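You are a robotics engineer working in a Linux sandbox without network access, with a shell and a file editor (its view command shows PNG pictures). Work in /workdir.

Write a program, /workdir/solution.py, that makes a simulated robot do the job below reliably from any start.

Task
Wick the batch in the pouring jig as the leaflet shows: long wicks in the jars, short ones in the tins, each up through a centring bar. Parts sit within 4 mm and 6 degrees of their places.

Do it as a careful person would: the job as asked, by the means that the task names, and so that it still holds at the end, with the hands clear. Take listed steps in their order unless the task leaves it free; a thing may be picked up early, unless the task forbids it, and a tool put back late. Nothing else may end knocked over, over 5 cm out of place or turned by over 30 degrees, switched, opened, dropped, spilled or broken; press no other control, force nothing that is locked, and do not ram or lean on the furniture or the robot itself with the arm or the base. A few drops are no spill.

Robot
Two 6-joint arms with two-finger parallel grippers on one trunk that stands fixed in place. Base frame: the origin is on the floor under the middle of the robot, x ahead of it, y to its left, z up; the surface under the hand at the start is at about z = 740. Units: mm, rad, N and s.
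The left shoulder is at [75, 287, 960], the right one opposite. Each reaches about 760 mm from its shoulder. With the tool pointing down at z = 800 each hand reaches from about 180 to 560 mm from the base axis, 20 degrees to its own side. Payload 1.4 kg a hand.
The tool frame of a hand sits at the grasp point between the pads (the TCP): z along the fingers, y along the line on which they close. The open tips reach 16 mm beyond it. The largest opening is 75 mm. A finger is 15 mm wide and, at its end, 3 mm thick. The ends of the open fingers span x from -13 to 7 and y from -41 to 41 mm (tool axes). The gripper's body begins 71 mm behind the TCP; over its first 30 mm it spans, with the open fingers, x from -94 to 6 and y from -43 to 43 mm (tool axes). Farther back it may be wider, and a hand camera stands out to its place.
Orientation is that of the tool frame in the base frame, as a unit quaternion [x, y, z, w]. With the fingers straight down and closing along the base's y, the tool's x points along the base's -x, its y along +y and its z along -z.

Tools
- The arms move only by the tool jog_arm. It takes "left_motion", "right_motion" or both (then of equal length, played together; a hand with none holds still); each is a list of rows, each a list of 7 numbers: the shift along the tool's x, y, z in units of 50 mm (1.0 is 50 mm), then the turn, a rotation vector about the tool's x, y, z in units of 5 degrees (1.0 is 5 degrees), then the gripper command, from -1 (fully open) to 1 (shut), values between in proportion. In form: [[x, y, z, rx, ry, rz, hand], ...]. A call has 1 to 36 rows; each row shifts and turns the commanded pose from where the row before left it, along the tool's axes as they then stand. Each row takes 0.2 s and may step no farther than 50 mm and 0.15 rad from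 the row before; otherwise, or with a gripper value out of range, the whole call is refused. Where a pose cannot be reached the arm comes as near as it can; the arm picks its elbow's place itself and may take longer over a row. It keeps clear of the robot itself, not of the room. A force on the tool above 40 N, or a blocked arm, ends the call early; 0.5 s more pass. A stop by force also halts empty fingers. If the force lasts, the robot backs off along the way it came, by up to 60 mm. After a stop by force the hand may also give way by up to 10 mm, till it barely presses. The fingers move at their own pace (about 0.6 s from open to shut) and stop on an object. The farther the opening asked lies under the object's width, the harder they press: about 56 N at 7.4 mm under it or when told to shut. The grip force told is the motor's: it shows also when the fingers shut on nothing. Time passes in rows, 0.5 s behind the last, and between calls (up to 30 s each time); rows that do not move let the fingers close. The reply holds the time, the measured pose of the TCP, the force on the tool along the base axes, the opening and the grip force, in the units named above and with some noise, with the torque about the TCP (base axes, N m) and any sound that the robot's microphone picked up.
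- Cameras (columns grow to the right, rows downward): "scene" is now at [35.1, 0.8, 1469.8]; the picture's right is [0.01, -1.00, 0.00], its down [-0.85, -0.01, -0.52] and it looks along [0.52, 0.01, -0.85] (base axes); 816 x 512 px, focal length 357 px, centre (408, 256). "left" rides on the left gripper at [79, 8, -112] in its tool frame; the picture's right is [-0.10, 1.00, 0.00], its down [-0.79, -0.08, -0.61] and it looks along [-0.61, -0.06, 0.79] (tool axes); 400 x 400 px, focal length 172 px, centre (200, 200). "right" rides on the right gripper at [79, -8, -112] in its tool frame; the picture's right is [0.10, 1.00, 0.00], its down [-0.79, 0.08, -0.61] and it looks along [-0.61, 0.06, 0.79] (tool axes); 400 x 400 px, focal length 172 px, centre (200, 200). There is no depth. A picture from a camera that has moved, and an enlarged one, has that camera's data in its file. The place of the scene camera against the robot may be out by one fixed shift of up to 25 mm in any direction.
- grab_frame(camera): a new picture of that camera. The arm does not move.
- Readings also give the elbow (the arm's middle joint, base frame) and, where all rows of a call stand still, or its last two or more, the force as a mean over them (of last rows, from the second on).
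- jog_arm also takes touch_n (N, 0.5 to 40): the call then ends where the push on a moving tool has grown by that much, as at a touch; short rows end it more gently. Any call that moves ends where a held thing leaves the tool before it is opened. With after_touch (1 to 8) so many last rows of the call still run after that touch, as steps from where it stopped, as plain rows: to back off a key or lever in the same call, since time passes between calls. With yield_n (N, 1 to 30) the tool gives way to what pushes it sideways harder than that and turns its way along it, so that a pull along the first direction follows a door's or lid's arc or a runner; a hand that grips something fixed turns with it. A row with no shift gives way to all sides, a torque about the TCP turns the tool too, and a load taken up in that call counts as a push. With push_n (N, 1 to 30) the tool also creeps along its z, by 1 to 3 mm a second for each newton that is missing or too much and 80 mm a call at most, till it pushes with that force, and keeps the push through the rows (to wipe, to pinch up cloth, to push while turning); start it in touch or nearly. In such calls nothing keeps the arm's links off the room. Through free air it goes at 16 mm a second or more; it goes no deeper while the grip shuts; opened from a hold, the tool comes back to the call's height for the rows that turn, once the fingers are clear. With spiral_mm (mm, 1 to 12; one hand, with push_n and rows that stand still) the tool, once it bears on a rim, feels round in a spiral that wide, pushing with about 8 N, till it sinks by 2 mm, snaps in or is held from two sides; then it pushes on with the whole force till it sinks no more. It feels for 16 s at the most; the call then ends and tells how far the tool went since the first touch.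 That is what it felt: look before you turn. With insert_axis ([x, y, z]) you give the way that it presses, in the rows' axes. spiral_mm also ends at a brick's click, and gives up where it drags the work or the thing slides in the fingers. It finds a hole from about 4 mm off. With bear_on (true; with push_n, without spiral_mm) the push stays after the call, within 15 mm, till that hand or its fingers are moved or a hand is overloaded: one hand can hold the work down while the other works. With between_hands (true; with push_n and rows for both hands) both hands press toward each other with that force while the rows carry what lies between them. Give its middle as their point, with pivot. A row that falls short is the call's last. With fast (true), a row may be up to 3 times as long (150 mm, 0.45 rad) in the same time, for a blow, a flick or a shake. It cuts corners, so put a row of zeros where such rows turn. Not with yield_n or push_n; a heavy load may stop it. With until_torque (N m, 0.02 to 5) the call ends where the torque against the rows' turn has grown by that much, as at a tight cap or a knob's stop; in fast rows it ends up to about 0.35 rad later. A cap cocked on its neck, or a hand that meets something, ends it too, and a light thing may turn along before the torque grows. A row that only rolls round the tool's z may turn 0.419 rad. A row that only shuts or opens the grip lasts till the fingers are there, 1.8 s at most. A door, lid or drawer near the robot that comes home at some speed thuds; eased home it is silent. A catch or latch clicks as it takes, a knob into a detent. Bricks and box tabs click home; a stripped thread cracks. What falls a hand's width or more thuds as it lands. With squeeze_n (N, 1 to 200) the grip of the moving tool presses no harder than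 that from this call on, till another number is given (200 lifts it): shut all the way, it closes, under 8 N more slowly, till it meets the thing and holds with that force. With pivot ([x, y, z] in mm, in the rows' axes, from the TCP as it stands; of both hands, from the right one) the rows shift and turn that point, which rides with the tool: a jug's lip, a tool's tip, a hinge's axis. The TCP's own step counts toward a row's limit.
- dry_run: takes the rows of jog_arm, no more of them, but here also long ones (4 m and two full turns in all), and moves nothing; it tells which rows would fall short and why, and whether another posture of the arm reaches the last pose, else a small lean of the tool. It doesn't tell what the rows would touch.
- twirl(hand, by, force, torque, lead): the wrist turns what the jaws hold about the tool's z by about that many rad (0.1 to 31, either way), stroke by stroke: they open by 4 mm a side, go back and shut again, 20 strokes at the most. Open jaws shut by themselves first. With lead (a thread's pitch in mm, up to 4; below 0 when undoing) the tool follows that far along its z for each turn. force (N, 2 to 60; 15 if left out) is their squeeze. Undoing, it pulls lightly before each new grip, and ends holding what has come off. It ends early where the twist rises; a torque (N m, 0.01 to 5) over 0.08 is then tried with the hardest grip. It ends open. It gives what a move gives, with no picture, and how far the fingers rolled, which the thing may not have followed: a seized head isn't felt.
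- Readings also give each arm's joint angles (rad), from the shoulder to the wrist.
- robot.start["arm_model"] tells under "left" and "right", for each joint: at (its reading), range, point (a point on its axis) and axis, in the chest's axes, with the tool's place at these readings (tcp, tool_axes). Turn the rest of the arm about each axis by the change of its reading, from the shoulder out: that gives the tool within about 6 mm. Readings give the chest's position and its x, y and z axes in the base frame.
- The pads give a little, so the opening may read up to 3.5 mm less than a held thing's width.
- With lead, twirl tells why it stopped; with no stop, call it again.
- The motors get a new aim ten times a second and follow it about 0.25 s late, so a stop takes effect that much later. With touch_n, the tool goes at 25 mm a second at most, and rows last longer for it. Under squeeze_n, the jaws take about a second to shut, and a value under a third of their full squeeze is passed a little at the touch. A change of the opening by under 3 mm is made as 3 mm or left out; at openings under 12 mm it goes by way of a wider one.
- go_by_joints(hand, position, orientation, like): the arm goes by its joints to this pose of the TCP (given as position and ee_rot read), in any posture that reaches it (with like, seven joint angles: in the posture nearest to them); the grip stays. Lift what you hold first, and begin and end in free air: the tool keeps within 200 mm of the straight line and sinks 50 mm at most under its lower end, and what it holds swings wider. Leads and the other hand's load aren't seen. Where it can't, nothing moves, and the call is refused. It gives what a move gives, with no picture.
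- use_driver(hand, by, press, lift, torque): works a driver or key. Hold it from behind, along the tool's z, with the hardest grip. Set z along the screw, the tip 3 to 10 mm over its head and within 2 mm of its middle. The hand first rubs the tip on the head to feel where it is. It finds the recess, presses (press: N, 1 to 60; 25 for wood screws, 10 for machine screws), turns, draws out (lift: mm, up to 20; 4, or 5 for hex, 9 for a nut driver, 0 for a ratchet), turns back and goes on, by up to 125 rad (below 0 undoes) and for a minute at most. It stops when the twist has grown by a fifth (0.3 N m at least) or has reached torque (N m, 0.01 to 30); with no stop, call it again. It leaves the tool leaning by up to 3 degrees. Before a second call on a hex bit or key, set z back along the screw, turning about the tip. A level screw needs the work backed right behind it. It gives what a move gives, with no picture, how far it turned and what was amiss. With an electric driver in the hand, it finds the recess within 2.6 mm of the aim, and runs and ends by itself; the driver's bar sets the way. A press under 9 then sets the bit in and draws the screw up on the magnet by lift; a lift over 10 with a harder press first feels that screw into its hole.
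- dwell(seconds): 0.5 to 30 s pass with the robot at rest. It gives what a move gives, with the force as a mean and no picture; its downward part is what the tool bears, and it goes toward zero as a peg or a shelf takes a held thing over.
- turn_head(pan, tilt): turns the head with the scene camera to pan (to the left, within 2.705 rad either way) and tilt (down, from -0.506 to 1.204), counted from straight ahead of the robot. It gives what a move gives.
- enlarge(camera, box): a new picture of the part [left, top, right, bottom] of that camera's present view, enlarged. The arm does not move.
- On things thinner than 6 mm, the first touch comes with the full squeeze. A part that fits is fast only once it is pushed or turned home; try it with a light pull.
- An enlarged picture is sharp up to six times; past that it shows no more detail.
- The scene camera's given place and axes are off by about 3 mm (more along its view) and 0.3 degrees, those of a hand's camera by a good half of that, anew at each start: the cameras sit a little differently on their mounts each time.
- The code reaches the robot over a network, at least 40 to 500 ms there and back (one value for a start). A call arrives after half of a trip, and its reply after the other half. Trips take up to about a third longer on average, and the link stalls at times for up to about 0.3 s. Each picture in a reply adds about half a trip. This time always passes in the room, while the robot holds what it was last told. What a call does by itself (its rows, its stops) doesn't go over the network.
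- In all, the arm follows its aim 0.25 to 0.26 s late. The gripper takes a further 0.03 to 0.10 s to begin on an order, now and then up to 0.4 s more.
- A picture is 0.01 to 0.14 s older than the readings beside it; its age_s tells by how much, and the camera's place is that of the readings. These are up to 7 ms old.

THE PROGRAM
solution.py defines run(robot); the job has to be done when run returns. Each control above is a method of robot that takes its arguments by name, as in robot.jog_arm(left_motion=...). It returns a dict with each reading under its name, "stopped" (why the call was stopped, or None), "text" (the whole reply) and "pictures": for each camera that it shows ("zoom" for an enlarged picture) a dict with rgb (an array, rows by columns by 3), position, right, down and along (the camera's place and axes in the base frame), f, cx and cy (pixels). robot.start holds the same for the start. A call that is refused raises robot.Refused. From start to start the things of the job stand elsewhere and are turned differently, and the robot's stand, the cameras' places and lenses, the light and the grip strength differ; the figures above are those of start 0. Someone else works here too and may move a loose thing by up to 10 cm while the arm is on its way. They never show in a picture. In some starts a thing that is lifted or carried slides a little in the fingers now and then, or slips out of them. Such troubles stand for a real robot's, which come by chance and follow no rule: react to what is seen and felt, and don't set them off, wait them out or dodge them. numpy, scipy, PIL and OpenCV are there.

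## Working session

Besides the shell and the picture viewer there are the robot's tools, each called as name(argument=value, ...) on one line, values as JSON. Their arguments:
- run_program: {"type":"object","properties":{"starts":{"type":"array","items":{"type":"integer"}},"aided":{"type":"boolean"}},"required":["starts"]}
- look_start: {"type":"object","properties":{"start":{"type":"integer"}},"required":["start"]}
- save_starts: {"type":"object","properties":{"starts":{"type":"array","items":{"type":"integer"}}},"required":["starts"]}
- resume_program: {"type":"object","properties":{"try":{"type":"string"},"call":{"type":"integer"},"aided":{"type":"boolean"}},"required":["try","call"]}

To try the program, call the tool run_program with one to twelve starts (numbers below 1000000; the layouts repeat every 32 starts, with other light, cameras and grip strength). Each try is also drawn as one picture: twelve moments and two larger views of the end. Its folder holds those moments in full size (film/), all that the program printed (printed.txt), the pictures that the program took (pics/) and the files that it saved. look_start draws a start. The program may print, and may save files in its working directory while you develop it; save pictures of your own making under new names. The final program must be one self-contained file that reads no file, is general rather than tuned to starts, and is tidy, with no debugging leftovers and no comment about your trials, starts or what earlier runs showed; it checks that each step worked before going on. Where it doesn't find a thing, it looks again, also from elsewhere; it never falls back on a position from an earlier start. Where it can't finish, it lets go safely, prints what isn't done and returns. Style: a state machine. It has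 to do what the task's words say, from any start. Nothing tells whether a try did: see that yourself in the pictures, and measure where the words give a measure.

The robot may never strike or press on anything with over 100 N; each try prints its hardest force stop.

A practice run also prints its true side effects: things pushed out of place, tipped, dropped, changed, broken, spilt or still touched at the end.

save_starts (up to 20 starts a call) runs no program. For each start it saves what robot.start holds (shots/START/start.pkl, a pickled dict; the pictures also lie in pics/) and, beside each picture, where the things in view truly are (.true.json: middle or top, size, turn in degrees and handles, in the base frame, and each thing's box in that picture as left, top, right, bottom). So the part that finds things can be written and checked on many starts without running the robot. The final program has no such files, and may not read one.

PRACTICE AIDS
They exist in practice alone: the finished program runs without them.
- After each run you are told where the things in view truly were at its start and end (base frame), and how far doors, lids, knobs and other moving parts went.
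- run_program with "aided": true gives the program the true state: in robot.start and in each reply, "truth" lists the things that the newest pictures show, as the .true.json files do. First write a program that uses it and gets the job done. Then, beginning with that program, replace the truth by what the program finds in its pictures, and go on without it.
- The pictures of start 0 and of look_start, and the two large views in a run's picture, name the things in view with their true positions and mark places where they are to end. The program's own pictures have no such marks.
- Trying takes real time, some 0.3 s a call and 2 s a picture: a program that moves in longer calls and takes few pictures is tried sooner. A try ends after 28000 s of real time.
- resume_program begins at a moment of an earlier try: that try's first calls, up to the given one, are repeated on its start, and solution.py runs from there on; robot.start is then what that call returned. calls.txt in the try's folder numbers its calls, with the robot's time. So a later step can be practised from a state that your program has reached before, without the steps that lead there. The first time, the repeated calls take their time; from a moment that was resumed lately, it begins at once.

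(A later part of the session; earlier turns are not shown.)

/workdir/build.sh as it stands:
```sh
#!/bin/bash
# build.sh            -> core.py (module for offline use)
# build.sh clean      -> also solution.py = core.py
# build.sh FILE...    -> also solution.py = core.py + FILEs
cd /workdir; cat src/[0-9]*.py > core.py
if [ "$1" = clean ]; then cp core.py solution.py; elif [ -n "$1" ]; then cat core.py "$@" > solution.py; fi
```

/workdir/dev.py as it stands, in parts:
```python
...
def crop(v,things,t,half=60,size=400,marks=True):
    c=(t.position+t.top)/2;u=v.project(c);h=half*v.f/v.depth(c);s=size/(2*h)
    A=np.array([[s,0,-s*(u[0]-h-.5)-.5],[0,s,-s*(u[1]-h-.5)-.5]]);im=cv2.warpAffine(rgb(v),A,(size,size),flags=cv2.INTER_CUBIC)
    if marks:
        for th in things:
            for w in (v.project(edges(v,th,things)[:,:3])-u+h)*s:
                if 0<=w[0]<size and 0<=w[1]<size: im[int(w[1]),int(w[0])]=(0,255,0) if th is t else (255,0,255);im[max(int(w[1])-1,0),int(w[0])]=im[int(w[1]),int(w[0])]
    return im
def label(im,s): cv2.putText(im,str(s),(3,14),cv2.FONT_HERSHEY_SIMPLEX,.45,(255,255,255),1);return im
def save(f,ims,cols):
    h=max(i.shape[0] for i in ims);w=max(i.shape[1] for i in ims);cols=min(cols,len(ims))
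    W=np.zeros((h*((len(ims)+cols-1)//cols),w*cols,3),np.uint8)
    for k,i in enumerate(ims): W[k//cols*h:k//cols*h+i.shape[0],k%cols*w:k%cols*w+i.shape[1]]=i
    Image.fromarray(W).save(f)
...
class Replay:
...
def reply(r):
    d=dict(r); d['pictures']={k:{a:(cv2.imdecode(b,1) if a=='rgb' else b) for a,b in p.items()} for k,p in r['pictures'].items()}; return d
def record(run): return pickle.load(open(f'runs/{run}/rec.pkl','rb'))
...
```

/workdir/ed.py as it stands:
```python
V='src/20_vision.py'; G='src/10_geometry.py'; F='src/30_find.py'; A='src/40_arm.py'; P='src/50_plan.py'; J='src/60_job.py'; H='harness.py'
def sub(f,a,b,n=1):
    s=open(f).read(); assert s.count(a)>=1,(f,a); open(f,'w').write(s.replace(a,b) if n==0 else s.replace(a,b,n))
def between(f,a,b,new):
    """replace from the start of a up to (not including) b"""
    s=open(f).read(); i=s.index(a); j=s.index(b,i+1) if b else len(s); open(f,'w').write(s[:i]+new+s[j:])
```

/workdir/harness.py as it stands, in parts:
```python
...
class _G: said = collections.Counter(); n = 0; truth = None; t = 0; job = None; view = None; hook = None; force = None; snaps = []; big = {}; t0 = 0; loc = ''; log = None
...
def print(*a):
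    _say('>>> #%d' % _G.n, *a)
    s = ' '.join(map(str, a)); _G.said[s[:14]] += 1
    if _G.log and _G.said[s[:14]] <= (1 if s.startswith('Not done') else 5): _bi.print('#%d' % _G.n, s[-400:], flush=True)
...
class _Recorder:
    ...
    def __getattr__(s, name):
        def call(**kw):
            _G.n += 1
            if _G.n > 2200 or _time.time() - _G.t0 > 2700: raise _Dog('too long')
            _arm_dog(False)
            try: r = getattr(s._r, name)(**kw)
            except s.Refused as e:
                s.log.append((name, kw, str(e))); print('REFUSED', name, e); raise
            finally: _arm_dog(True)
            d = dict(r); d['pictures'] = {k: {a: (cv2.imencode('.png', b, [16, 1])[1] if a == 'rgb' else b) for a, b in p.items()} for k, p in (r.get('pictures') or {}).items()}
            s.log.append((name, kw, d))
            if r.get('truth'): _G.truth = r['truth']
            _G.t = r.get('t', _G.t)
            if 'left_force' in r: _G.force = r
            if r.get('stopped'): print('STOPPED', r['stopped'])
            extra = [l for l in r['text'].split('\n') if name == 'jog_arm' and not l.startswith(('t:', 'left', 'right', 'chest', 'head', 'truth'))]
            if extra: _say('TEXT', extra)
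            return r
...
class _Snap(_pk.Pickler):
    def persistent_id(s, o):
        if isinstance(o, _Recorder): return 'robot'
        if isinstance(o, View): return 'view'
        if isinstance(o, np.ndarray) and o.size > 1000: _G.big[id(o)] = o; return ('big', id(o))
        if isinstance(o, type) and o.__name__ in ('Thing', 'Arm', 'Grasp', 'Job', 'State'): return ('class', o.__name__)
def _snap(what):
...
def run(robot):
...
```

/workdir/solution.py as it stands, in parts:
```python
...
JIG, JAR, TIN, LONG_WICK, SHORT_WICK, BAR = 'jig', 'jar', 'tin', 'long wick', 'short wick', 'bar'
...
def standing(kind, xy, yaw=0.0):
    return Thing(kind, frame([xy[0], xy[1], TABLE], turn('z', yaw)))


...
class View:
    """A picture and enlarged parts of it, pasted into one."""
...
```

View /workdir/v/m.png

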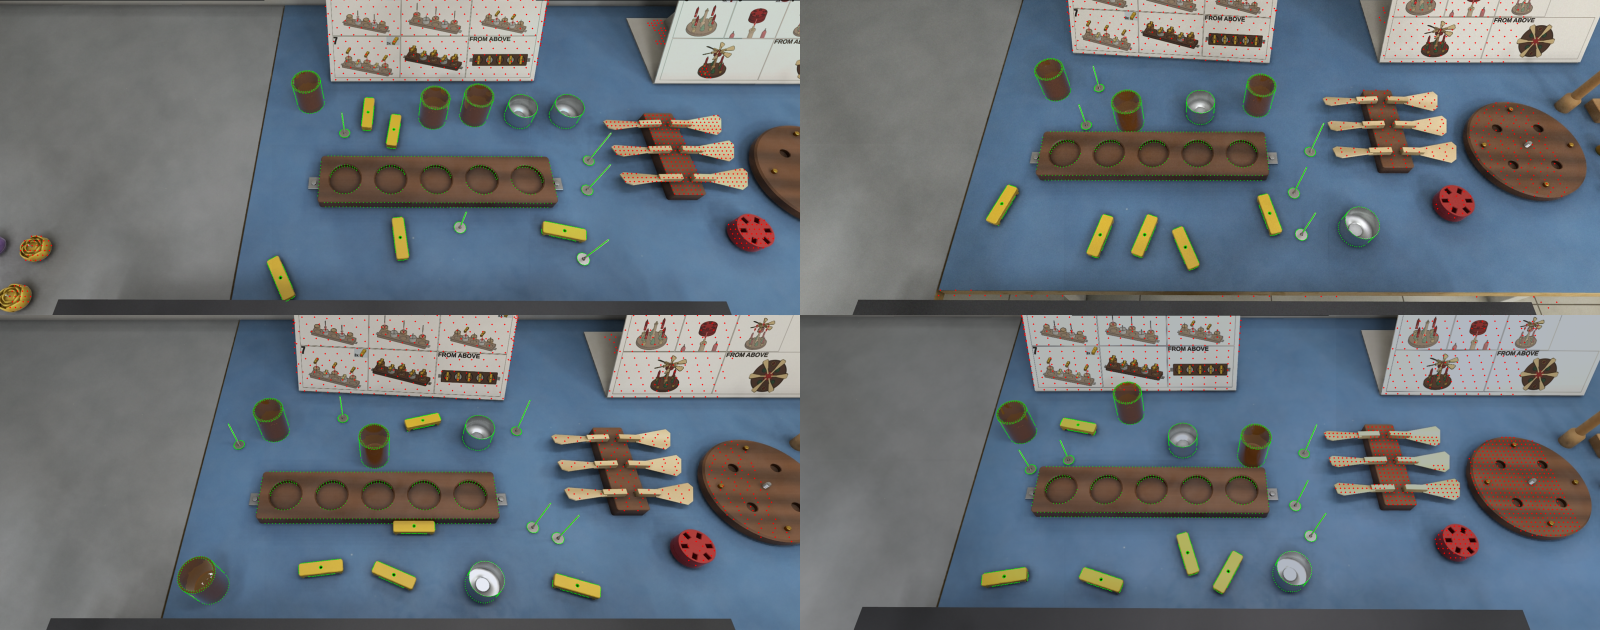

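```bash
cd /workdir && export OMP_NUM_THREADS=1 OPENBLAS_NUM_THREADS=1 && cp -r src src_v19 && python - <<'E'
from ed import *
sub(H,"'Grasp', 'Job', 'State')","'Grasp', 'Job', 'State', 'Style', 'Plan')")
E
./build.sh harness.py && cp solution.py sol19.py && cat > resnap.py <<'E'
import sys,pickle,io,contextlib
from dev import record,Replay
import sol19 as S
def go(run):
    rec=record(run); R=Replay(rec); R.start=rec[0]
    with contextlib.redirect_stdout(io.StringIO()) as o: S.run(R)
    ok=R.n==len(rec[1])
    if ok: pickle.dump((rec[0],rec[1],S._G.snaps,S._G.big),open(f'runs/{run}/rec.pkl','wb'))
    return run,ok,R.n,len(rec[1])
if __name__=='__main__':
    import multiprocessing as mp
    for r in mp.Pool(2,maxtasksperchild=1).imap(go,sys.argv[1:]): print(r,flush=True)
E
(python resnap.py 019_start{26,9,20,48,25,23,13,15,24,2,14} > resnap.log 2>&1 &)
python - <<'E'
from dev import *
def P(run,n,s=400):
    rec=record(run); im=next(iter(reply(rec[1][n-1][2])['pictures'].values()))['rgb']; return label(cv2.resize(im,(s*im.shape[1]//im.shape[0],s),interpolation=cv2.INTER_AREA),f'{run[9:]} #{n}')
a=[P('019_start9',n) for n in (512,517,518,630)]
def head(run,n,c,half=110):
    rec=record(run)
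    while not (rec[1][n][0]=='enlarge' and rec[1][n][1]['camera']=='scene'): n+=1
    v=View([reply(l[2])['pictures']['zoom'] for l in rec[1][n:n+6]])
    return label(crop(v,[],standing(TIN,c),half),run[9:])
a+=[head('019_start26',0,(520,250)),head('019_start26',0,(450,-180)),head('019_start26',398,(450,-166)),head('019_start17',0,(200,360))]
save('v/m.png',a,4)
E
```

```text
(no output)
```

View /workdir/v/m.png

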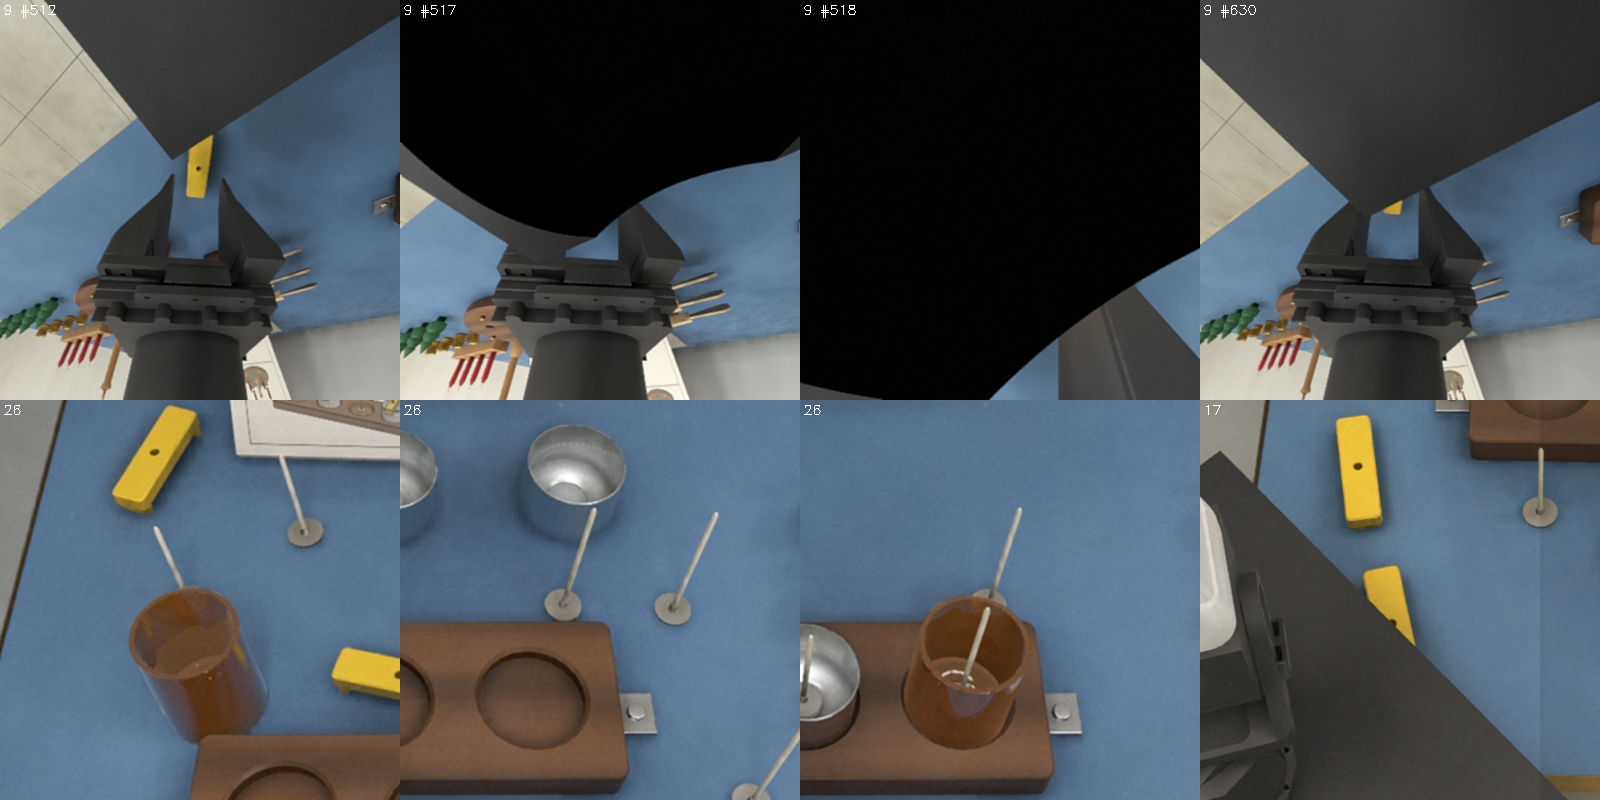

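```bash
cd /workdir && for s in 48 20 26 23 15 24; do echo "== $s"; grep -B4 "^>>>.*\(Trying again: the \(tin\|jar\)\|tin is not between\)" runs/019_start$s/log.txt | cut -c1-190 | sed 's/  */ /g'; done; for s in 13 9 26; do echo "== $s"; grep -B4 "^>>>.*wick was caught" runs/019_start$s/log.txt | cut -c1-220| sed 's/  */ /g'; done
```

```text
== 48
 #104 load True s=0.84 loc [ 0.1 -0.9 -0.3 0.1 -0. 0. ] | hold [-1.3 0.2 27.5] axis [ 0.3 0. -57.3] open 52.4 fits 0.84/0.89 true-est [-0.3 0.2 -0.4] tilt 0/0.3
 #107 load True s=0.85 loc [ 1. -1.7 -1.7 -0.7 0. -0.1] | hold [-1.4 0.1 27.4] axis [ 0.6 0. -57.3] open 52.4 fits 0.85/0.95 true-est [-1.2 -0.1 -0.8] tilt 1/1.1
 #110 load True s=0.9 loc [ 0. -1.1 -0.8 -0. -0.2 0.1] | hold [-1.4 0.2 27.5] axis [ 0.5 0. -57.3] open 52.4 fits 0.90/0.90 true-est [-0.2 -0.1 -0.1] tilt 0/0.3
 #118 settle False n=8 from [ 0.1 -0. 2.6] to [ 1.7 2.2 2.1 0.5 -0.1 -0.4]
>>> #118 Trying again: the tin is not over its place
== 20
 #72 part True s=0.97 loc [-0.3 1.7 0.9 0.2 0.6 0.6] | true-est [ 1.6 -0.1 0. ] tilt 0/0.0
 #75 part True s=0.82 loc [ 0. -0.2 1.2 -0. 0.1 0.2] | true-est [1.9 0.4 0. ] tilt 0/0.0
 #76 settle True n=0 from [-0.8 -0.9 0.6] to [-0.8 -0.9 0.6 0. -0.1 -0. ]
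 #79 part False s=None loc [ 0.6 -0.1 -0.1 -0.1 -0.1 0. ] | true-est [1.9 0.4 0. ] tilt 0/0.0
>>> #79 Setback: the tin is not between the fingers
--
 #110 load True s=0.96 loc [ 0.8 1.2 -2.8 0.4 -0.2 -0.3] | hold [14.3 -0.1 21.7] axis [-30.7 -0. -48.4] open 52.2 fits 0.96/0.95 true-est [ 1.3 0.1 -1. ] tilt 1/1.1
 #113 load True s=0.92 loc [ 0.8 0.3 0.4 0.1 -0.3 0.1] | hold [14.4 -0.2 21.7] axis [-30.8 0.1 -48.3] open 52.2 fits 0.92/0.92 true-est [ 1. -0.9 -0.5] tilt 1/0.3
 #117 settle True n=4 from [0. 0. 4.] to [ 0.3 0.3 -0.6 0.2 -0.1 0.4]
 #118 glide [-0.3 -1.4 9.1 -0.1 -0.2 -0. ] F [-2.1 2.4 5.6]
>>> #118 Trying again: the tin did not come down into its place
--
 #124 load True s=0.95 loc [ 0.1 -0.1 -0.1 -0. 0.1 -0. ] | hold [14.5 -0.3 21.7] axis [-30.7 0.2 -48.4] open 52.2 fits 0.95/0.95 true-est [ 0.4 -0.5 -0.4] tilt 1/0.4
 #127 load True s=0.83 loc [ 0.6 0. 0.7 0. -0. 0. ] | hold [14.3 -0.1 21.7] axis [-30.6 0. -48.5] open 52.2 fits 0.83/0.88 true-est [ 0.9 -0.4 -1. ] tilt 1/0.2
 #135 settle True n=8 from [ 0.1 -1.6 4.5] to [ 1.4 -1.5 1. 0. -0.3 0.4]
 #136 glide [ 0.1 -1.6 8.9 0.2 -0.3 0. ] F [-0.3 1.2 7. ]
>>> #136 Trying again: the tin did not come down into its place
== 26
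 #59 load True s=0.91 loc [-1.1 -1.7 -2.5 -0.4 0.5 -0.3] | hold [ 2.3 0. 32.1] axis [ -1. 0.2 -57.3] open 52.0 fits 0.91/0.96 true-est [ 0.6 -0.7 0.3] tilt 2/1.4
 #62 load True s=0.87 loc [ 0.3 -0.2 -1.1 0.1 -0.2 -0.2] | hold [ 2.5 0.1 32.1] axis [ -1.1 0.3 -57.3] open 52.0 fits 0.87/0.87 true-est [ 1. -0.4 0.5] tilt 1/0.2
 #66 settle True n=4 from [1. 0.4 2. ] to [ 0.1 -0.2 0.8 0.3 -0.4 -0.2]
 #67 glide [ 0.9 3.4 9.7 0.5 -0.4 0.1] F [-0.5 -1.5 2.1]
>>> #67 Trying again: the tin did not come down into its place
== 23
 #51 load True s=0.84 loc [ 4.7 0.2 -1.3 0.1 0.3 -0.1] | hold [24.5 -0.1 22.2] axis [-39.5 0.5 -41.5] open 53.0 fits 0.84/0.87 true-est [-0.7 -1. 0.1] tilt 1/0.7
 #54 load True s=0.9 loc [ 0.7 0.2 1.5 -0.1 -0.2 -0. ] | hold [24.4 -0.2 22.2] axis [-39.4 0.5 -41.6] open 53.0 fits 0.90/0.90 true-est [-0.4 -0.7 0.4] tilt 1/0.2
 #62 settle True n=8 from [-0.6 -0.3 4.1] to [-0.2 -1. -0.4 -0.4 -0. -0.4]
 #63 glide [ 0.8 1.3 6.9 0.1 -0.3 0. ] F [-1.2 -2.2 4.9]
>>> #63 Trying again: the tin did not come down into its place
== 15
 #58 load True s=0.91 loc [ 1.3 -2.6 -1.4 -0.3 0.3 -0.4] | hold [-0.6 0.4 28.9] axis [ -0.6 -0.1 -57.3] open 53.2 fits 0.91/0.92 true-est [-1.1 0.9 2. ] tilt 1/0.6
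 #61 load True s=0.9 loc [ 0.2 0.3 0. -0.1 -0. 0.1] | hold [-0.6 0.4 28.9] axis [ -0.3 -0. -57.3] open 53.2 fits 0.90/0.93 true-est [-0.6 0.2 1.5] tilt 1/0.2
 #69 settle True n=8 from [1.6 0.7 5. ] to [ 0.9 -0.1 0. -0.2 0.2 0.3]
 #70 glide [ 0.5 -0.1 6. -0.1 0.1 0. ] F [-0.6 -0.1 3.5]
>>> #70 Trying again: the tin did not come down into its place
== 24
 #210 load True s=0.81 loc [-0.4 1.3 -1.1 0.1 0.1 0.1] | hold [20.4 0.6 48.9] axis [-23.2 -0.5 -52.4] open 52.8 fits 0.81/0.84 true-est [-0.4 0.1 -0.2] tilt 0/0.7
 #213 load True s=0.74 loc [ 0.6 0.9 -2.3 0.2 -0. 0. ] | hold [20.7 -0. 48.9] axis [-23.6 -0.2 -52.2] open 52.8 fits 0.74/0.79 true-est [ 0. 0.3 -0.1] tilt 2/2.0
 #216 load True s=0.86 loc [-0. 0.1 -0.5 0.1 0.1 -0.1] | hold [21.2 -0.1 48.7] axis [-23.8 0. -52.1] open 52.8 fits 0.86/0.87 true-est [ 0.2 -1. 0.5] tilt 1/1.1
 #224 settle False n=8 from [-3.8 2.3 0. ] to [-1.3 2.7 -3.2 0.7 0.6 -0.1]
>>> #224 Trying again: the jar is not over its place
== 13
 #289 settle True n=3 from [-0.1 -0.3 1.9] to [-0.8 -0.1 0. -0. 0.1 0.1]
 #290 glide [-0.8 0.7 -0.5 0. 0. 0.1] F [-1.4 -0.2 0.8]
 #292 load True s=1.0 loc [ 0.8 -0.4 0.7 0. -0. 0. ] | hold [-0.3 0.2 86.2] axis [ 0.2 -0.1 -57.3] open 1.6 fits 1.00/1.00 true-est [-0.8 -0. 1.1] tilt 0/0.1
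 #300 settle False n=8 from [-0.2 1.1 5.2] to [ 3.1 0.4 -0. 0. 0.3 -0.3]
>>> #300 Trying again: the long wick was caught on its way down
--
 #311 settle True n=2 from [ 0.8 -0.1 4.1] to [ 1.4 0.4 -0.3 0. -0.1 -0.1]
 #312 glide [ 1. -0.1 0.7 0.1 -0.1 -0.1] F [0.3 0.4 1.6]
 #314 load True s=1.0 loc [ 0.2 0.1 0.8 0. -0.1 0.1] | hold [-0.2 0.2 86.2] axis [ 0.2 -0.2 -57.3] open 1.6 fits 1.00/1.00 true-est [ 0. -0.1 1.1] tilt 0/0.2
 #322 settle False n=8 from [1.1 0.2 6.2] to [ 1.5 2.6 0.9 0.1 0. -0. ]
>>> #322 Trying again: the long wick was caught on its way down
== 9
 #350 settle True n=1 from [-0.3 -0.7 2.7] to [-0.1 0.7 -0.3 -0.1 0.4 0.4]
 #351 glide [-1.5 0.3 0.2 0.1 0. 0.3] F [-0.2 1.1 2. ]
 #353 load True s=1.0 loc [-0. -0.8 0.1 -0.1 -0.1 0.1] | hold [-1.5 0.1 87. ] axis [ 0.5 -0. -57.3] open 1.3 fits 1.00/1.00 true-est [-0.2 -0.5 0.9] tilt 0/0.3
 #361 settle False n=8 from [-1.6 -0.3 5.4] to [-3. -2.5 -1.9 -0.1 0.5 0.2]
>>> #361 Trying again: the long wick was caught on its way down
== 26
 #368 settle True n=1 from [-0.8 -1. 3. ] to [ 1.5 0.1 0.9 -0. -0.2 0.1]
 #369 glide [-0.9 0.1 0.4 -0.1 -0. 0.2] F [-0.6 -0.4 -0.4]
 #371 load True s=1.0 loc [ 0.5 -0.1 0. -0.1 -0.2 0. ] | hold [-0.7 0.1 86.3] axis [ 0.7 -0. -57.3] open 1.2 fits 1.00/1.00 true-est [ 0.8 -0.3 -1. ] tilt 1/0.1
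 #379 settle False n=8 from [-0.8 0.3 6.3] to [-2.9 -2.7 -2. -0.5 0.8 -0.4]
>>> #379 Trying again: the long wick was caught on its way down
```

```bash
cd /workdir; ls; cat resnap.log | tail -20; wc -l src/*; cat build.sh
```

```text
build.sh
c1.py
c2.py
c3.py
c4.py
c5.py
c6.py
c7.py
core.py
dev.py
e1.py
e2.py
e3.py
ed.py
harness.py
kin.py
kin0.py
layouts.pkl
lib0.py
mklay.py
mont.py
mos.py
pics
pics.py
plansim.py
probe.py
probe_reach.py
resnap.log
resnap.py
runs
scal.pkl
shots
sol19.py
solution.py
src
src_v14b
src_v15
src_v19
start0
t1.py
t10.py
t11.py
t12.py
t13.py
t14.py
t15.py
t16.py
t17.py
t18.py
t19.py
t2.py
t20.py
t21.py
t22.py
t23.py
t24.py
t25.py
t26.py
t27.py
t28.py
t29.py
t3.py
t30.py
t4.py
t5.py
t6.py
t7.py
t8.py
t9.py
util.py
v
vis0.py
('019_start26', True, 465, 465)
('019_start9', True, 755, 755)
('019_start20', True, 768, 768)
('019_start48', True, 730, 730)
('019_start25', True, 675, 675)
('019_start23', True, 656, 656)
  171 src/10_geometry.py
  328 src/20_vision.py
  264 src/30_find.py
  313 src/40_arm.py
  161 src/50_plan.py
  462 src/60_job.py
 1699 total
#!/bin/bash
# build.sh            -> core.py (module for offline use)
# build.sh clean      -> also solution.py = core.py
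# build.sh FILE...    -> also solution.py = core.py + FILEs
cd /workdir; cat src/[0-9]*.py > core.py
if [ "$1" = clean ]; then cp core.py solution.py; elif [ -n "$1" ]; then cat core.py "$@" > solution.py; fi
```

```bash
cd /workdir; cat src/10_geometry.py src/20_vision.py
```

```text
"""Wick a batch of candles in the pouring jig.

Tins go into pockets 2 and 4 and jars into 1, 3 and 5; then come the short wicks, the long
wicks, and the centring bars, first on the tins and then on the jars.

The head camera finds the things. Each hand camera then fits edge models of the jig and the
parts, which tells where the hand really is and how a part sits in it. Units: mm and rad.
"""
import collections
import enum
import functools
import itertools

import cv2
import numpy as np
from scipy.optimize import linear_sum_assignment
from scipy.spatial import ConvexHull, cKDTree
from scipy.spatial.transform import Rotation

# --------------------------------------------------------------------------------------
# The things of the job. Each has its origin in the middle of its foot, with z up.
# --------------------------------------------------------------------------------------

TABLE = 740.0
JIG, JAR, TIN, LONG_WICK, SHORT_WICK, BAR = 'jig', 'jar', 'tin', 'long wick', 'short wick', 'bar'
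FINGERS = 'fingers'
VESSELS = (JAR, TIN)
WICKS = (LONG_WICK, SHORT_WICK)
COUNT = {JAR: 3, TIN: 2, LONG_WICK: 3, SHORT_WICK: 2, BAR: 5}
HEIGHT = {JIG: 20.5, JAR: 68.0, TIN: 40.0, LONG_WICK: 98.0, SHORT_WICK: 70.0, BAR: 16.0}
HALF = {JIG: (45.0, 205.0), BAR: (35.0, 10.0)}
PITCH, POCKET_RADIUS, POCKET_MOUTH = 80.0, 27.6, 29.5
VESSEL_RADIUS, DISC_RADIUS, STEM_RADIUS = 27.0, 10.0, 1.6
SEAT, FLOOR, LUG = 12.5, 5.2, 6.0
UP = np.array([0.0, 0.0, 1.0])


def turn(axis, angle):
    """The rotation about the axis 'x', 'y' or 'z'."""
    c, s = np.cos(angle), np.sin(angle)
    i, j = {'x': (1, 2), 'y': (2, 0), 'z': (0, 1)}[axis]
    matrix = np.eye(3)
    matrix[i, i], matrix[i, j], matrix[j, i], matrix[j, j] = c, -s, s, c
    return matrix


def frame(position=(0, 0, 0), rotation=None):
    pose = np.eye(4)
    pose[:3, 3] = position
    if rotation is not None:
        pose[:3, :3] = rotation
    return pose


def inverse(pose):
    return frame(-pose[:3, 3] @ pose[:3, :3], pose[:3, :3].T)


def carry(pose, points):
    return np.asarray(points, float) @ pose[:3, :3].T + pose[:3, 3]


def nudge(pose, step):
    """The pose shifted by step[:3] and turned about its own origin by step[3:]."""
    spin = cv2.Rodrigues(np.asarray(step[3:], float))[0]
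    return frame(pose[:3, 3] + step[:3], spin @ pose[:3, :3])


def step_between(start, end):
    """The step that nudges one pose into the other."""
    spin = Rotation.from_matrix(end[:3, :3] @ start[:3, :3].T)
    return np.r_[end[:3, 3] - start[:3, 3], spin.as_rotvec()]


def shifted(pose, shift):
    return frame(pose[:3, 3] + shift, pose[:3, :3])


def raised(pose, height):
    """The pose, lifted to this height if it is lower."""
    return shifted(pose, max(height - pose[2, 3], 0) * UP)


def swing(start, end):
    """The least rotation that takes one unit vector to the other."""
    axis = np.cross(start, end)
    return cv2.Rodrigues(unit(axis) * np.arctan2(np.linalg.norm(axis), start @ end))[0]


def lean(pose):
    return np.arccos(np.clip(pose[2, 2], -1, 1))


def heading(pose):
    return np.arctan2(pose[1, 0], pose[0, 0])


def wrap(angle, period=2 * np.pi):
    return (angle + period / 2) % period - period / 2


def unit(vectors):
    return vectors / (np.linalg.norm(vectors, axis=-1, keepdims=True) + 1e-12)


def grid(*axes):
    return np.stack(np.meshgrid(*axes, indexing='ij'), -1).reshape(-1, len(axes)).astype(float)


def compass(count):
    """Level unit vectors, evenly spread."""
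    angle = (np.arange(count) + 0.5) * 2 * np.pi / count
    return np.stack([np.cos(angle), np.sin(angle), np.zeros(count)], 1)


def faces(corners):
    """The planes (normal, offset) of the convex solid round these corners."""
    return np.unique(ConvexHull(corners).equations.round(4), axis=0)


def blocked(eye, points, planes):
    """Which points a convex solid hides from the eye."""
    at_eye = planes[:, :3] @ eye + planes[:, 3]
    slope = (points - eye) @ planes[:, :3].T
    cut = -at_eye / np.where(np.abs(slope) < 1e-9, 1e-9, slope)
    enter = np.where(slope < 0, cut, 0.0).max(1)
    leave = np.where(slope >= 0, cut, 1.0).min(1)
    return enter < leave


@functools.lru_cache(None)
def solid(kind):
    """A convex stand-in for the thing, for what it hides."""
    top = HEIGHT[kind]
    if kind in HALF:
        (x, y), bottom = HALF[kind], LUG if kind == BAR else 0.0
        return faces(grid([-x - 0.5, x + 0.5], [-y - 0.5, y + 0.5], [bottom, top - 0.1]))
    rim = compass(16) * (VESSEL_RADIUS + 1.0 if kind in VESSELS else STEM_RADIUS + 1.0)
    return faces(np.vstack([rim, rim + top * UP]))


class Thing:
    """The jig or a part, where it is believed to be."""

    def __init__(self, kind, pose):
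        self.kind, self.pose, self.pinched = kind, pose, False

    def hides(self, eye, points, hollow=True):
        """Which points the thing hides from the eye. Vessels and pockets can be looked into."""
        back, top = inverse(self.pose), HEIGHT[self.kind]
        eye, points = carry(back, eye), carry(back, points)
        hidden = blocked(eye, points, solid(self.kind))
        if hollow and self.kind in (JIG, *VESSELS) and eye[2] > top:
            mouth = eye + (points - eye) * (eye[2] - top) / np.maximum(eye[2] - points[:, 2:], 1)
            middle = np.round(points / PITCH) * [0, PITCH * (self.kind == JIG), 0]
            hidden &= np.max([np.hypot(*(at - middle)[:, :2].T) for at in (mouth, points)], 0) > VESSEL_RADIUS - 4
        return hidden

    @property
    def position(self):
        return self.pose[:3, 3]

    @property
    def top(self):
        return carry(self.pose, HEIGHT[self.kind] * UP)


def standing(kind, xy, yaw=0.0):
    return Thing(kind, frame([xy[0], xy[1], TABLE], turn('z', yaw)))


# --------------------------------------------------------------------------------------
# Pictures, and edge models fitted to them
# --------------------------------------------------------------------------------------

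STEP, YELLOW, RIDGE = range(3)
BAR_HUE = np.array([-0.35, 0.9, -0.42])
FAINT = 0.06


class View:
    """A picture and enlarged parts of it, pasted into one."""

    def __init__(self, pictures):
        pictures = sorted(pictures, key=lambda picture: picture['f'])
        sharpest = pictures[-1]
        axes = np.stack([sharpest[name] for name in ('right', 'down', 'along')], 1)
        self.pose = frame(sharpest['position'], Rotation.from_matrix(axes).as_matrix())
        self.f = sharpest['f']
        boxes = np.array([np.r_[-p['cx'], -p['cy'], np.array(p['rgb'].shape[1::-1]) - (p['cx'], p['cy'])]
                          * self.f / p['f'] for p in pictures])
        self.centre = -boxes[:, :2].min(0)
        size = tuple((boxes[:, 2:].max(0) + self.centre).astype(int))
        rgb = np.zeros((size[1], size[0], 3), np.uint8)
        self.grain = np.zeros(size[::-1], np.float32)
        for picture, box in zip(pictures, boxes + np.tile(self.centre, 2)):
            scale = self.f / picture['f']
            warp = np.c_[scale * np.eye(2), box[:2] + scale / 2 - 0.5]
            cv2.warpAffine(np.ascontiguousarray(picture['rgb'], np.uint8), warp, size, rgb,
                           cv2.INTER_CUBIC, cv2.BORDER_TRANSPARENT)
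            left, top, right, bottom = np.round(box + scale * np.array([3, 3, -3, -3])).astype(int)
            self.grain[top:bottom, left:right] = scale
        self.tone = cv2.GaussianBlur(np.log(rgb.astype(np.float32) + 12), (0, 0), 0.7)
        self.screens = []

    @property
    def eye(self):
        return self.pose[:3, 3]

    def depth(self, points):
        return (points - self.eye) @ self.pose[:3, 2]

    def project(self, points):
        local = (points - self.eye) @ self.pose[:3, :3]
        return self.centre + self.f * local[..., :2] / np.maximum(local[..., 2:], 1.0)

    def sample(self, pixels, image=None):
        image = self.tone if image is None else image
        flat = pixels.reshape(-1, 2)
        padded = np.zeros((len(flat) // 1024 + 1, 1024, 2), np.float32)
        padded.reshape(-1, 2)[:len(flat)] = np.clip(flat - 0.5, -9, 9999)
        found = cv2.remap(image, padded, None, cv2.INTER_LINEAR, borderMode=cv2.BORDER_REPLICATE)
        return found.reshape(-1, *image.shape[2:])[:len(flat)].reshape(*pixels.shape[:-1], *image.shape[2:])

    def shows(self, points, others=()):
        """Which points lie in the picture with neither the gripper nor these things before them."""
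        seen = (self.depth(points) > 30) & (self.sample(self.project(points), self.grain) > 0.9)
        for pose, planes in self.screens:
            back = inverse(self.pose @ pose)
            seen[seen] = ~blocked(carry(back, self.eye), carry(back, points[seen]), planes)
        for thing in others:
            seen[seen] = ~thing.hides(self.eye, points[seen])
        return seen


def line(start, end, count, outward, style=STEP):
    """Edge marks, one a row: point, direction, outward side, style."""
    start, end = np.array(start, float), np.array(end, float)
    points = start + (np.arange(count)[:, None] + 0.5) / count * (end - start)
    return np.c_[points, np.tile(np.r_[unit(end - start), outward, style], (count, 1))]


def ring(centre, radius, count, eye=None, facing=(-2, 2)):
    """Edge marks on a level circle, where its outward side faces the eye by so much."""
    out = compass(count)
    points = np.array(centre, float) + radius * out
    marks = np.c_[points, np.cross(UP, out), out, np.full(count, STEP)]
    if eye is None:
        return marks
    toward = (out * unit((eye - points) * [1, 1, 0])).sum(1)
    return marks[(toward > facing[0]) & (toward < facing[1])]


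def box_edges(low, high, eye, spacing, style, inset, creases=False):
    """Edge marks on a box's outline, and with creases also between the faces in view."""
    corners, marks = np.array([low, high], float), []
    for along in range(3):
        i, j = (axis for axis in range(3) if axis != along)
        for a, b in itertools.product((0, 1), repeat=2):
            lit = [(eye[axis] - corners[side, axis]) * (2 * side - 1) > 0 for axis, side in ((i, a), (j, b))]
            if sum(lit) == 1 or (creases and all(lit)):
                ends, outward = corners.copy(), np.zeros(3)
                ends[:, i], ends[:, j] = corners[a, i], corners[b, j]
                ends[:, along] += inset, -inset
                outward[i], outward[j] = 2 * a - 1, 2 * b - 1
                count = int((ends[1, along] - ends[0, along]) / spacing)
                if count > 0:
                    marks.append(line(*ends, count, unit(outward), style))
    return np.vstack(marks)


def jig_edges(eye):
    (x, y), top = HALF[JIG], HEIGHT[JIG]
    marks = [box_edges((0.1 - x, 0.1 - y, 0.8), (x - 0.1, y - 0.1, top), eye, 6, STEP, 9, creases=True)]
    for offset in PITCH * np.arange(-2, 3):
        marks += [ring((0, offset, top + 1.5), POCKET_MOUTH, 36, eye, (0.5, 2)),
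                  ring((0, offset, top - 1.5), POCKET_RADIUS, 36, eye, (-2, -0.5)),
                  ring((0, offset, SEAT + 0.5), POCKET_RADIUS, 36, eye, (-2, -0.5))]
    return np.vstack(marks)


def vessel_edges(kind, eye):
    top, radius = HEIGHT[kind], VESSEL_RADIUS - 0.2
    marks = [ring((top - 0.5) * UP, radius, 60)]
    if kind == JAR:
        marks.append(ring(top * UP, radius - 2.7, 40))
    away = np.hypot(*eye[:2])
    if away > radius + 5:
        marks.append(ring(1.2 * UP, radius + 0.2, 48, eye, (0.1, 2)))
        for side in (-1, 1):
            out = turn('z', side * np.arccos(radius / away)) @ (eye * [1, 1, 0]) / away
            marks.append(line(radius * out + 3 * UP, radius * out + (top - 3) * UP, int(top / 4), out))
    return np.vstack(marks)


def wick_edges(kind, eye, pinched):
    """A pinched wick gives along the line of the fingers, so the sides of its foot tell nothing."""
    top, toward = HEIGHT[kind], unit(eye * [1, 1, 0])
    across = np.cross(UP, toward)
    tip = line(top * UP - 0.3 * across, top * UP + 0.3 * across, 3, UP)
    foot = [ring(1.3 * UP, DISC_RADIUS, 96, eye, facing) for facing in ((-0.97, -0.8), (0.85, 2))] if pinched else \
        [ring(1.3 * UP, DISC_RADIUS, 32, eye, (-0.95, 2))]
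    return np.vstack([*foot, tip, line(14 * UP, (top - 3) * UP, int(top / 2.5), across, RIDGE)])


def bar_edges(eye):
    (x, y), top = HALF[BAR], HEIGHT[BAR]
    body = box_edges((0.3 - x, -y, LUG + 0.2), (x - 0.3, y, top - 0.3), eye, 2.0, YELLOW, 2.5)
    unclear = (body[:, 2] < top - 1) & (np.abs(body[:, 0]) > 23)
    lugs = ring(0.3 * UP, 33.0, 100, eye, (0.5, 2))
    lugs[:, 9] = YELLOW
    return np.vstack([body[~unclear], lugs[np.abs(lugs[:, 1]) < 8], ring((top - 0.5) * UP, 2.2, 10)])


def finger_edges():
    """The outline of the open fingers, in the tool frame."""
    outer = np.array([[8, 39.8, 5.8], [8, 43.2, -13.2], [8, 44.2, -17.2], [8, 50.7, -32.2]])
    inner = np.array([[-5, 37.5, 13.8], [-10, 37.5, 8.3], [-11, 37.5, 6.8], [-20, 37.5, -4.2]])
    return np.vstack([line(*(path[k:k + 2] * [1, side, 1]), 10, (0, out * side, 0))
                      for side in (-1, 1) for path, out in ((outer, 1), (inner, -1)) for k in (0, 2)])


def edges(view, thing, others=()):
    """The thing's edge marks that the view should show, in the base frame."""
    eye, kind = carry(inverse(thing.pose), view.eye), thing.kind
    marks = (jig_edges(eye) if kind == JIG else bar_edges(eye) if kind == BAR else
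             vessel_edges(kind, eye) if kind in VESSELS else
             wick_edges(kind, eye, thing.pinched) if kind in WICKS else finger_edges())
    marks[:, :9] = (marks[:, :9].reshape(-1, 3) @ thing.pose[:3, :3].T).reshape(-1, 9)
    marks[:, :3] += thing.position
    return marks[view.shows(marks[:, :3], [other for other in others if other is not thing])]


class Probe:
    """Edge marks as they lie in a view, with the means to feel for the edges there."""

    def __init__(self, view, marks):
        self.view, self.points, self.style = view, marks[:, :3], marks[:, 9]
        self.pixels = view.project(self.points)
        self.along = unit(view.project(self.points + 0.1 * marks[:, 3:6]) - self.pixels)
        self.across = self.along[:, ::-1] * [-1, 1]
        outward = view.project(self.points + 0.1 * marks[:, 6:9]) - self.pixels
        self.across *= np.where((self.across * outward).sum(1) < 0, -1, 1)[:, None]
        self.scale = view.f / view.depth(self.points)
        self.grain = np.maximum(view.sample(self.pixels, view.grain), 0.3 * self.scale)

    def strength(self, pixels, blur=0.0):
        """How much each of these pixels (..., marks, 2) looks like its mark's edge."""
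        ridge = self.style == RIDGE
        gap = np.maximum(self.grain, blur * self.scale) + ridge * 1.2 * STEM_RADIUS * self.scale
        inner, outer = (self.view.sample(pixels + side * gap[:, None] * self.across) for side in (-1, 1))
        found = np.linalg.norm(inner - outer, axis=-1)
        yellow = self.style == YELLOW
        found[..., yellow] = np.maximum((inner - outer)[..., yellow, :] @ BAR_HUE, 0)
        if ridge.any():
            spread = (0.6 * STEM_RADIUS * self.scale[:, None] * self.across)[ridge]
            middle = sum(self.view.sample(pixels[..., ridge, :] + side * spread) for side in (-1, 0, 1)) / 3
            both = ((middle - inner[..., ridge, :]) * (middle - outer[..., ridge, :])).sum(-1)
            found[..., ridge] = np.sqrt(np.maximum(both, 0))
        return found

    def seek(self, reach):
        """How far (mm) across each mark the likeliest edge within reach lies, and its strength."""
        reach = np.maximum(reach * self.scale, 2.0 * self.grain)
        share = np.linspace(-1, 1, 25)
        pixels = self.pixels + (share[:, None] * reach)[..., None] * self.across
        found = sum(self.strength(pixels + side * self.grain[:, None] * self.along) for side in (-1, 0, 1)) / 3
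        peak = (found[1:-1] >= found[:-2]) & (found[1:-1] > found[2:])
        best = (found[1:-1] * peak * np.exp(-share[1:-1, None] ** 2)).argmax(0)
        column = np.arange(len(best))
        before, at, after = (found[best + k, column] for k in range(3))
        fine = np.clip(0.5 * (before - after) / np.minimum(before - 2 * at + after, -1e-6), -0.5, 0.5)
        return (share[best + 1] + fine / 12) * reach / self.scale, at * peak[best, column]

    def sway(self, about):
        """How far (mm) each mark moves across itself for a small step of its body about a point."""
        axes = self.view.pose[:3, :3]
        slant = (self.across * (self.pixels - self.view.centre)).sum(1) / self.view.f
        push = self.across @ axes[:, :2].T - slant[:, None] * axes[:, 2]
        return np.c_[push, np.cross(self.points - about, push)]

    def score(self, steps, about, blur):
        """How well the marks lie on edges after each of these steps of their body."""
        spins = Rotation.from_rotvec(steps[:, 3:]).as_matrix()
        scores = []
        for part in np.array_split(np.arange(len(steps)), len(steps) // 500 + 1):
            points = (self.points - about) @ spins[part].transpose(0, 2, 1) + about + steps[part, None, :3]
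            found = self.strength(self.view.project(points), blur)
            scores.append((found / (found + 0.25)).mean(1))
        return np.concatenate(scores)


def match(view, thing, others=()):
    """The share of the thing's edges that are where they should be, and how many are in view."""
    marks = edges(view, thing, others)
    if len(marks) < 8:
        return 0.0, len(marks)
    probe = Probe(view, marks)
    offset, strength = probe.seek(2.0)
    near = np.abs(offset) < 0.5 + 0.5 * probe.grain / probe.scale
    return float(np.mean(near & (strength > FAINT))), len(marks)


def fit(view, beliefs, others=(), doubt=None, about=None, taken=(0,) * 6, hunches=None, reaches=(3, 2, 1.5, 1.2)):
    """Move things, and with a doubt the camera too, till their edges lie on those in the view.

    beliefs maps each thing to the covariance of a step of it; doubt is that of the camera's
    step about a point, of which some may be taken already. hunches has steps of things to
    begin from. Gives the camera's whole step and what doubt is left of it.
    """
    things = list(beliefs)
    about = view.eye.copy() if about is None else about
    pivot, starts = frame(about), [thing.pose for thing in things]
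    mount = inverse(nudge(pivot, taken)) @ view.pose
    prior = np.zeros((len(things) * 6 + 6,) * 2)
    for k, covariance in enumerate([np.zeros((6, 6)) if doubt is None else doubt, *beliefs.values()]):
        prior[6 * k:6 * k + 6, 6 * k:6 * k + 6] = np.linalg.inv(covariance + 1e-10 * np.eye(6))
    steps, normal = np.hstack([taken, *((hunches or {}).get(thing, np.zeros(6)) for thing in things)]), prior
    for k, thing in enumerate(things, 1):
        thing.pose = nudge(thing.pose, steps[6 * k:6 * k + 6])
    for reach in reaches:
        slopes, gaps, noises = [np.zeros((0, len(prior)))], [[]], [[]]
        for k, thing in enumerate(things, 1):
            marks = edges(view, thing, others)
            if len(marks) < 8:
                continue
            probe = Probe(view, marks)
            offset, strength = probe.seek(reach)
            slope = np.zeros((len(marks), len(prior)))
            slope[:, :6], slope[:, 6 * k:6 * k + 6] = -probe.sway(about), probe.sway(thing.position)
            found = strength > FAINT
            slopes.append(slope[found])
            gaps.append((offset + slope @ steps)[found])
            noises.append((0.25 + 0.3 * probe.grain / probe.scale)[found])
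        slope, gap, noise = np.vstack(slopes), np.concatenate(gaps), np.concatenate(noises)
        for slack in (reach, reach / 2, reach / 4):
            weight = 0.15 / noise ** 2 / (1 + ((gap - slope @ steps) / np.maximum(noise, slack)) ** 2)
            normal = prior + slope.T @ (weight[:, None] * slope)
            steps = np.linalg.solve(normal, slope.T @ (weight * gap))
        view.pose = nudge(pivot, steps[:6]) @ mount
        for k, thing in enumerate(things, 1):
            thing.pose = nudge(starts[k - 1], steps[6 * k:6 * k + 6])
    return steps[:6], np.linalg.inv(normal)[:6, :6]


def spread(*sizes):
    """The covariance of a step with these standard deviations, in mm and in degrees."""
    return np.diag(np.r_[sizes[:3], np.radians(sizes[3:])] ** 2)


def on_table(kind, size):
    """The covariance of a thing that stands upright somewhere near its believed place."""
    return spread(size, size, 0, 0, 0, 2 * size if kind in HALF else 0)


def catch(view, thing, others, steps, blur=1.5):
    """Move the thing by the one of these steps that lays its edges best."""
    marks = edges(view, thing, others)
    if len(marks) >= 8:
        scores = Probe(view, marks).score(steps, thing.position, blur)
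        thing.pose = nudge(thing.pose, steps[scores.argmax()])


def hunt(view, marks, about, covariance, count):
    """The step of the marks' body, from among those the covariance allows, that lays them best."""
    best = np.zeros(6)
    if len(marks) < 8:
        return best
    probe, random = Probe(view, marks), np.random.default_rng(0)
    sway = probe.sway(about)
    for _ in range(8):
        width = np.sqrt(np.mean(((sway @ covariance) * sway).sum(1)))
        steps = best + random.multivariate_normal(np.zeros(6), covariance, count, check_valid='ignore')
        steps[0] = best
        leaders = steps[np.argsort(-probe.score(steps, about, np.clip(width / 3, 0.5, 5)))[:count // 50]]
        best, covariance = leaders[0], 0.15 * covariance + 0.15 * np.cov(leaders.T)
        if width < 2:
            break
    return best


def refit(view, thing, others, near, far):
    """Fit a thing within the covariance near, or within far where that is clearly better. True if so."""
    start, fits = thing.pose, []
    for covariance in (near, far):
        thing.pose = start
        hunch = hunt(view, edges(view, thing, others), thing.position, covariance, 600)
        fit(view, {thing: covariance}, others, hunches={thing: hunch}, reaches=(2, 1.5, 1.2, 1.2))
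        fits.append((match(view, thing, others)[0], thing.pose))
    farther = fits[1][0] > max(fits[0][0] + 0.15, 0.6)
    thing.pose, thing.fits = fits[farther][1], (fits[0][0], fits[1][0])
    return farther


def level_steps(kind, reach):
    shifts = np.arange(-reach, reach + 0.1, 1.5)
    return grid(shifts, shifts, [0], [0], [0], np.radians([-8, -4, 0, 4, 8]) if kind == BAR else [0])
```

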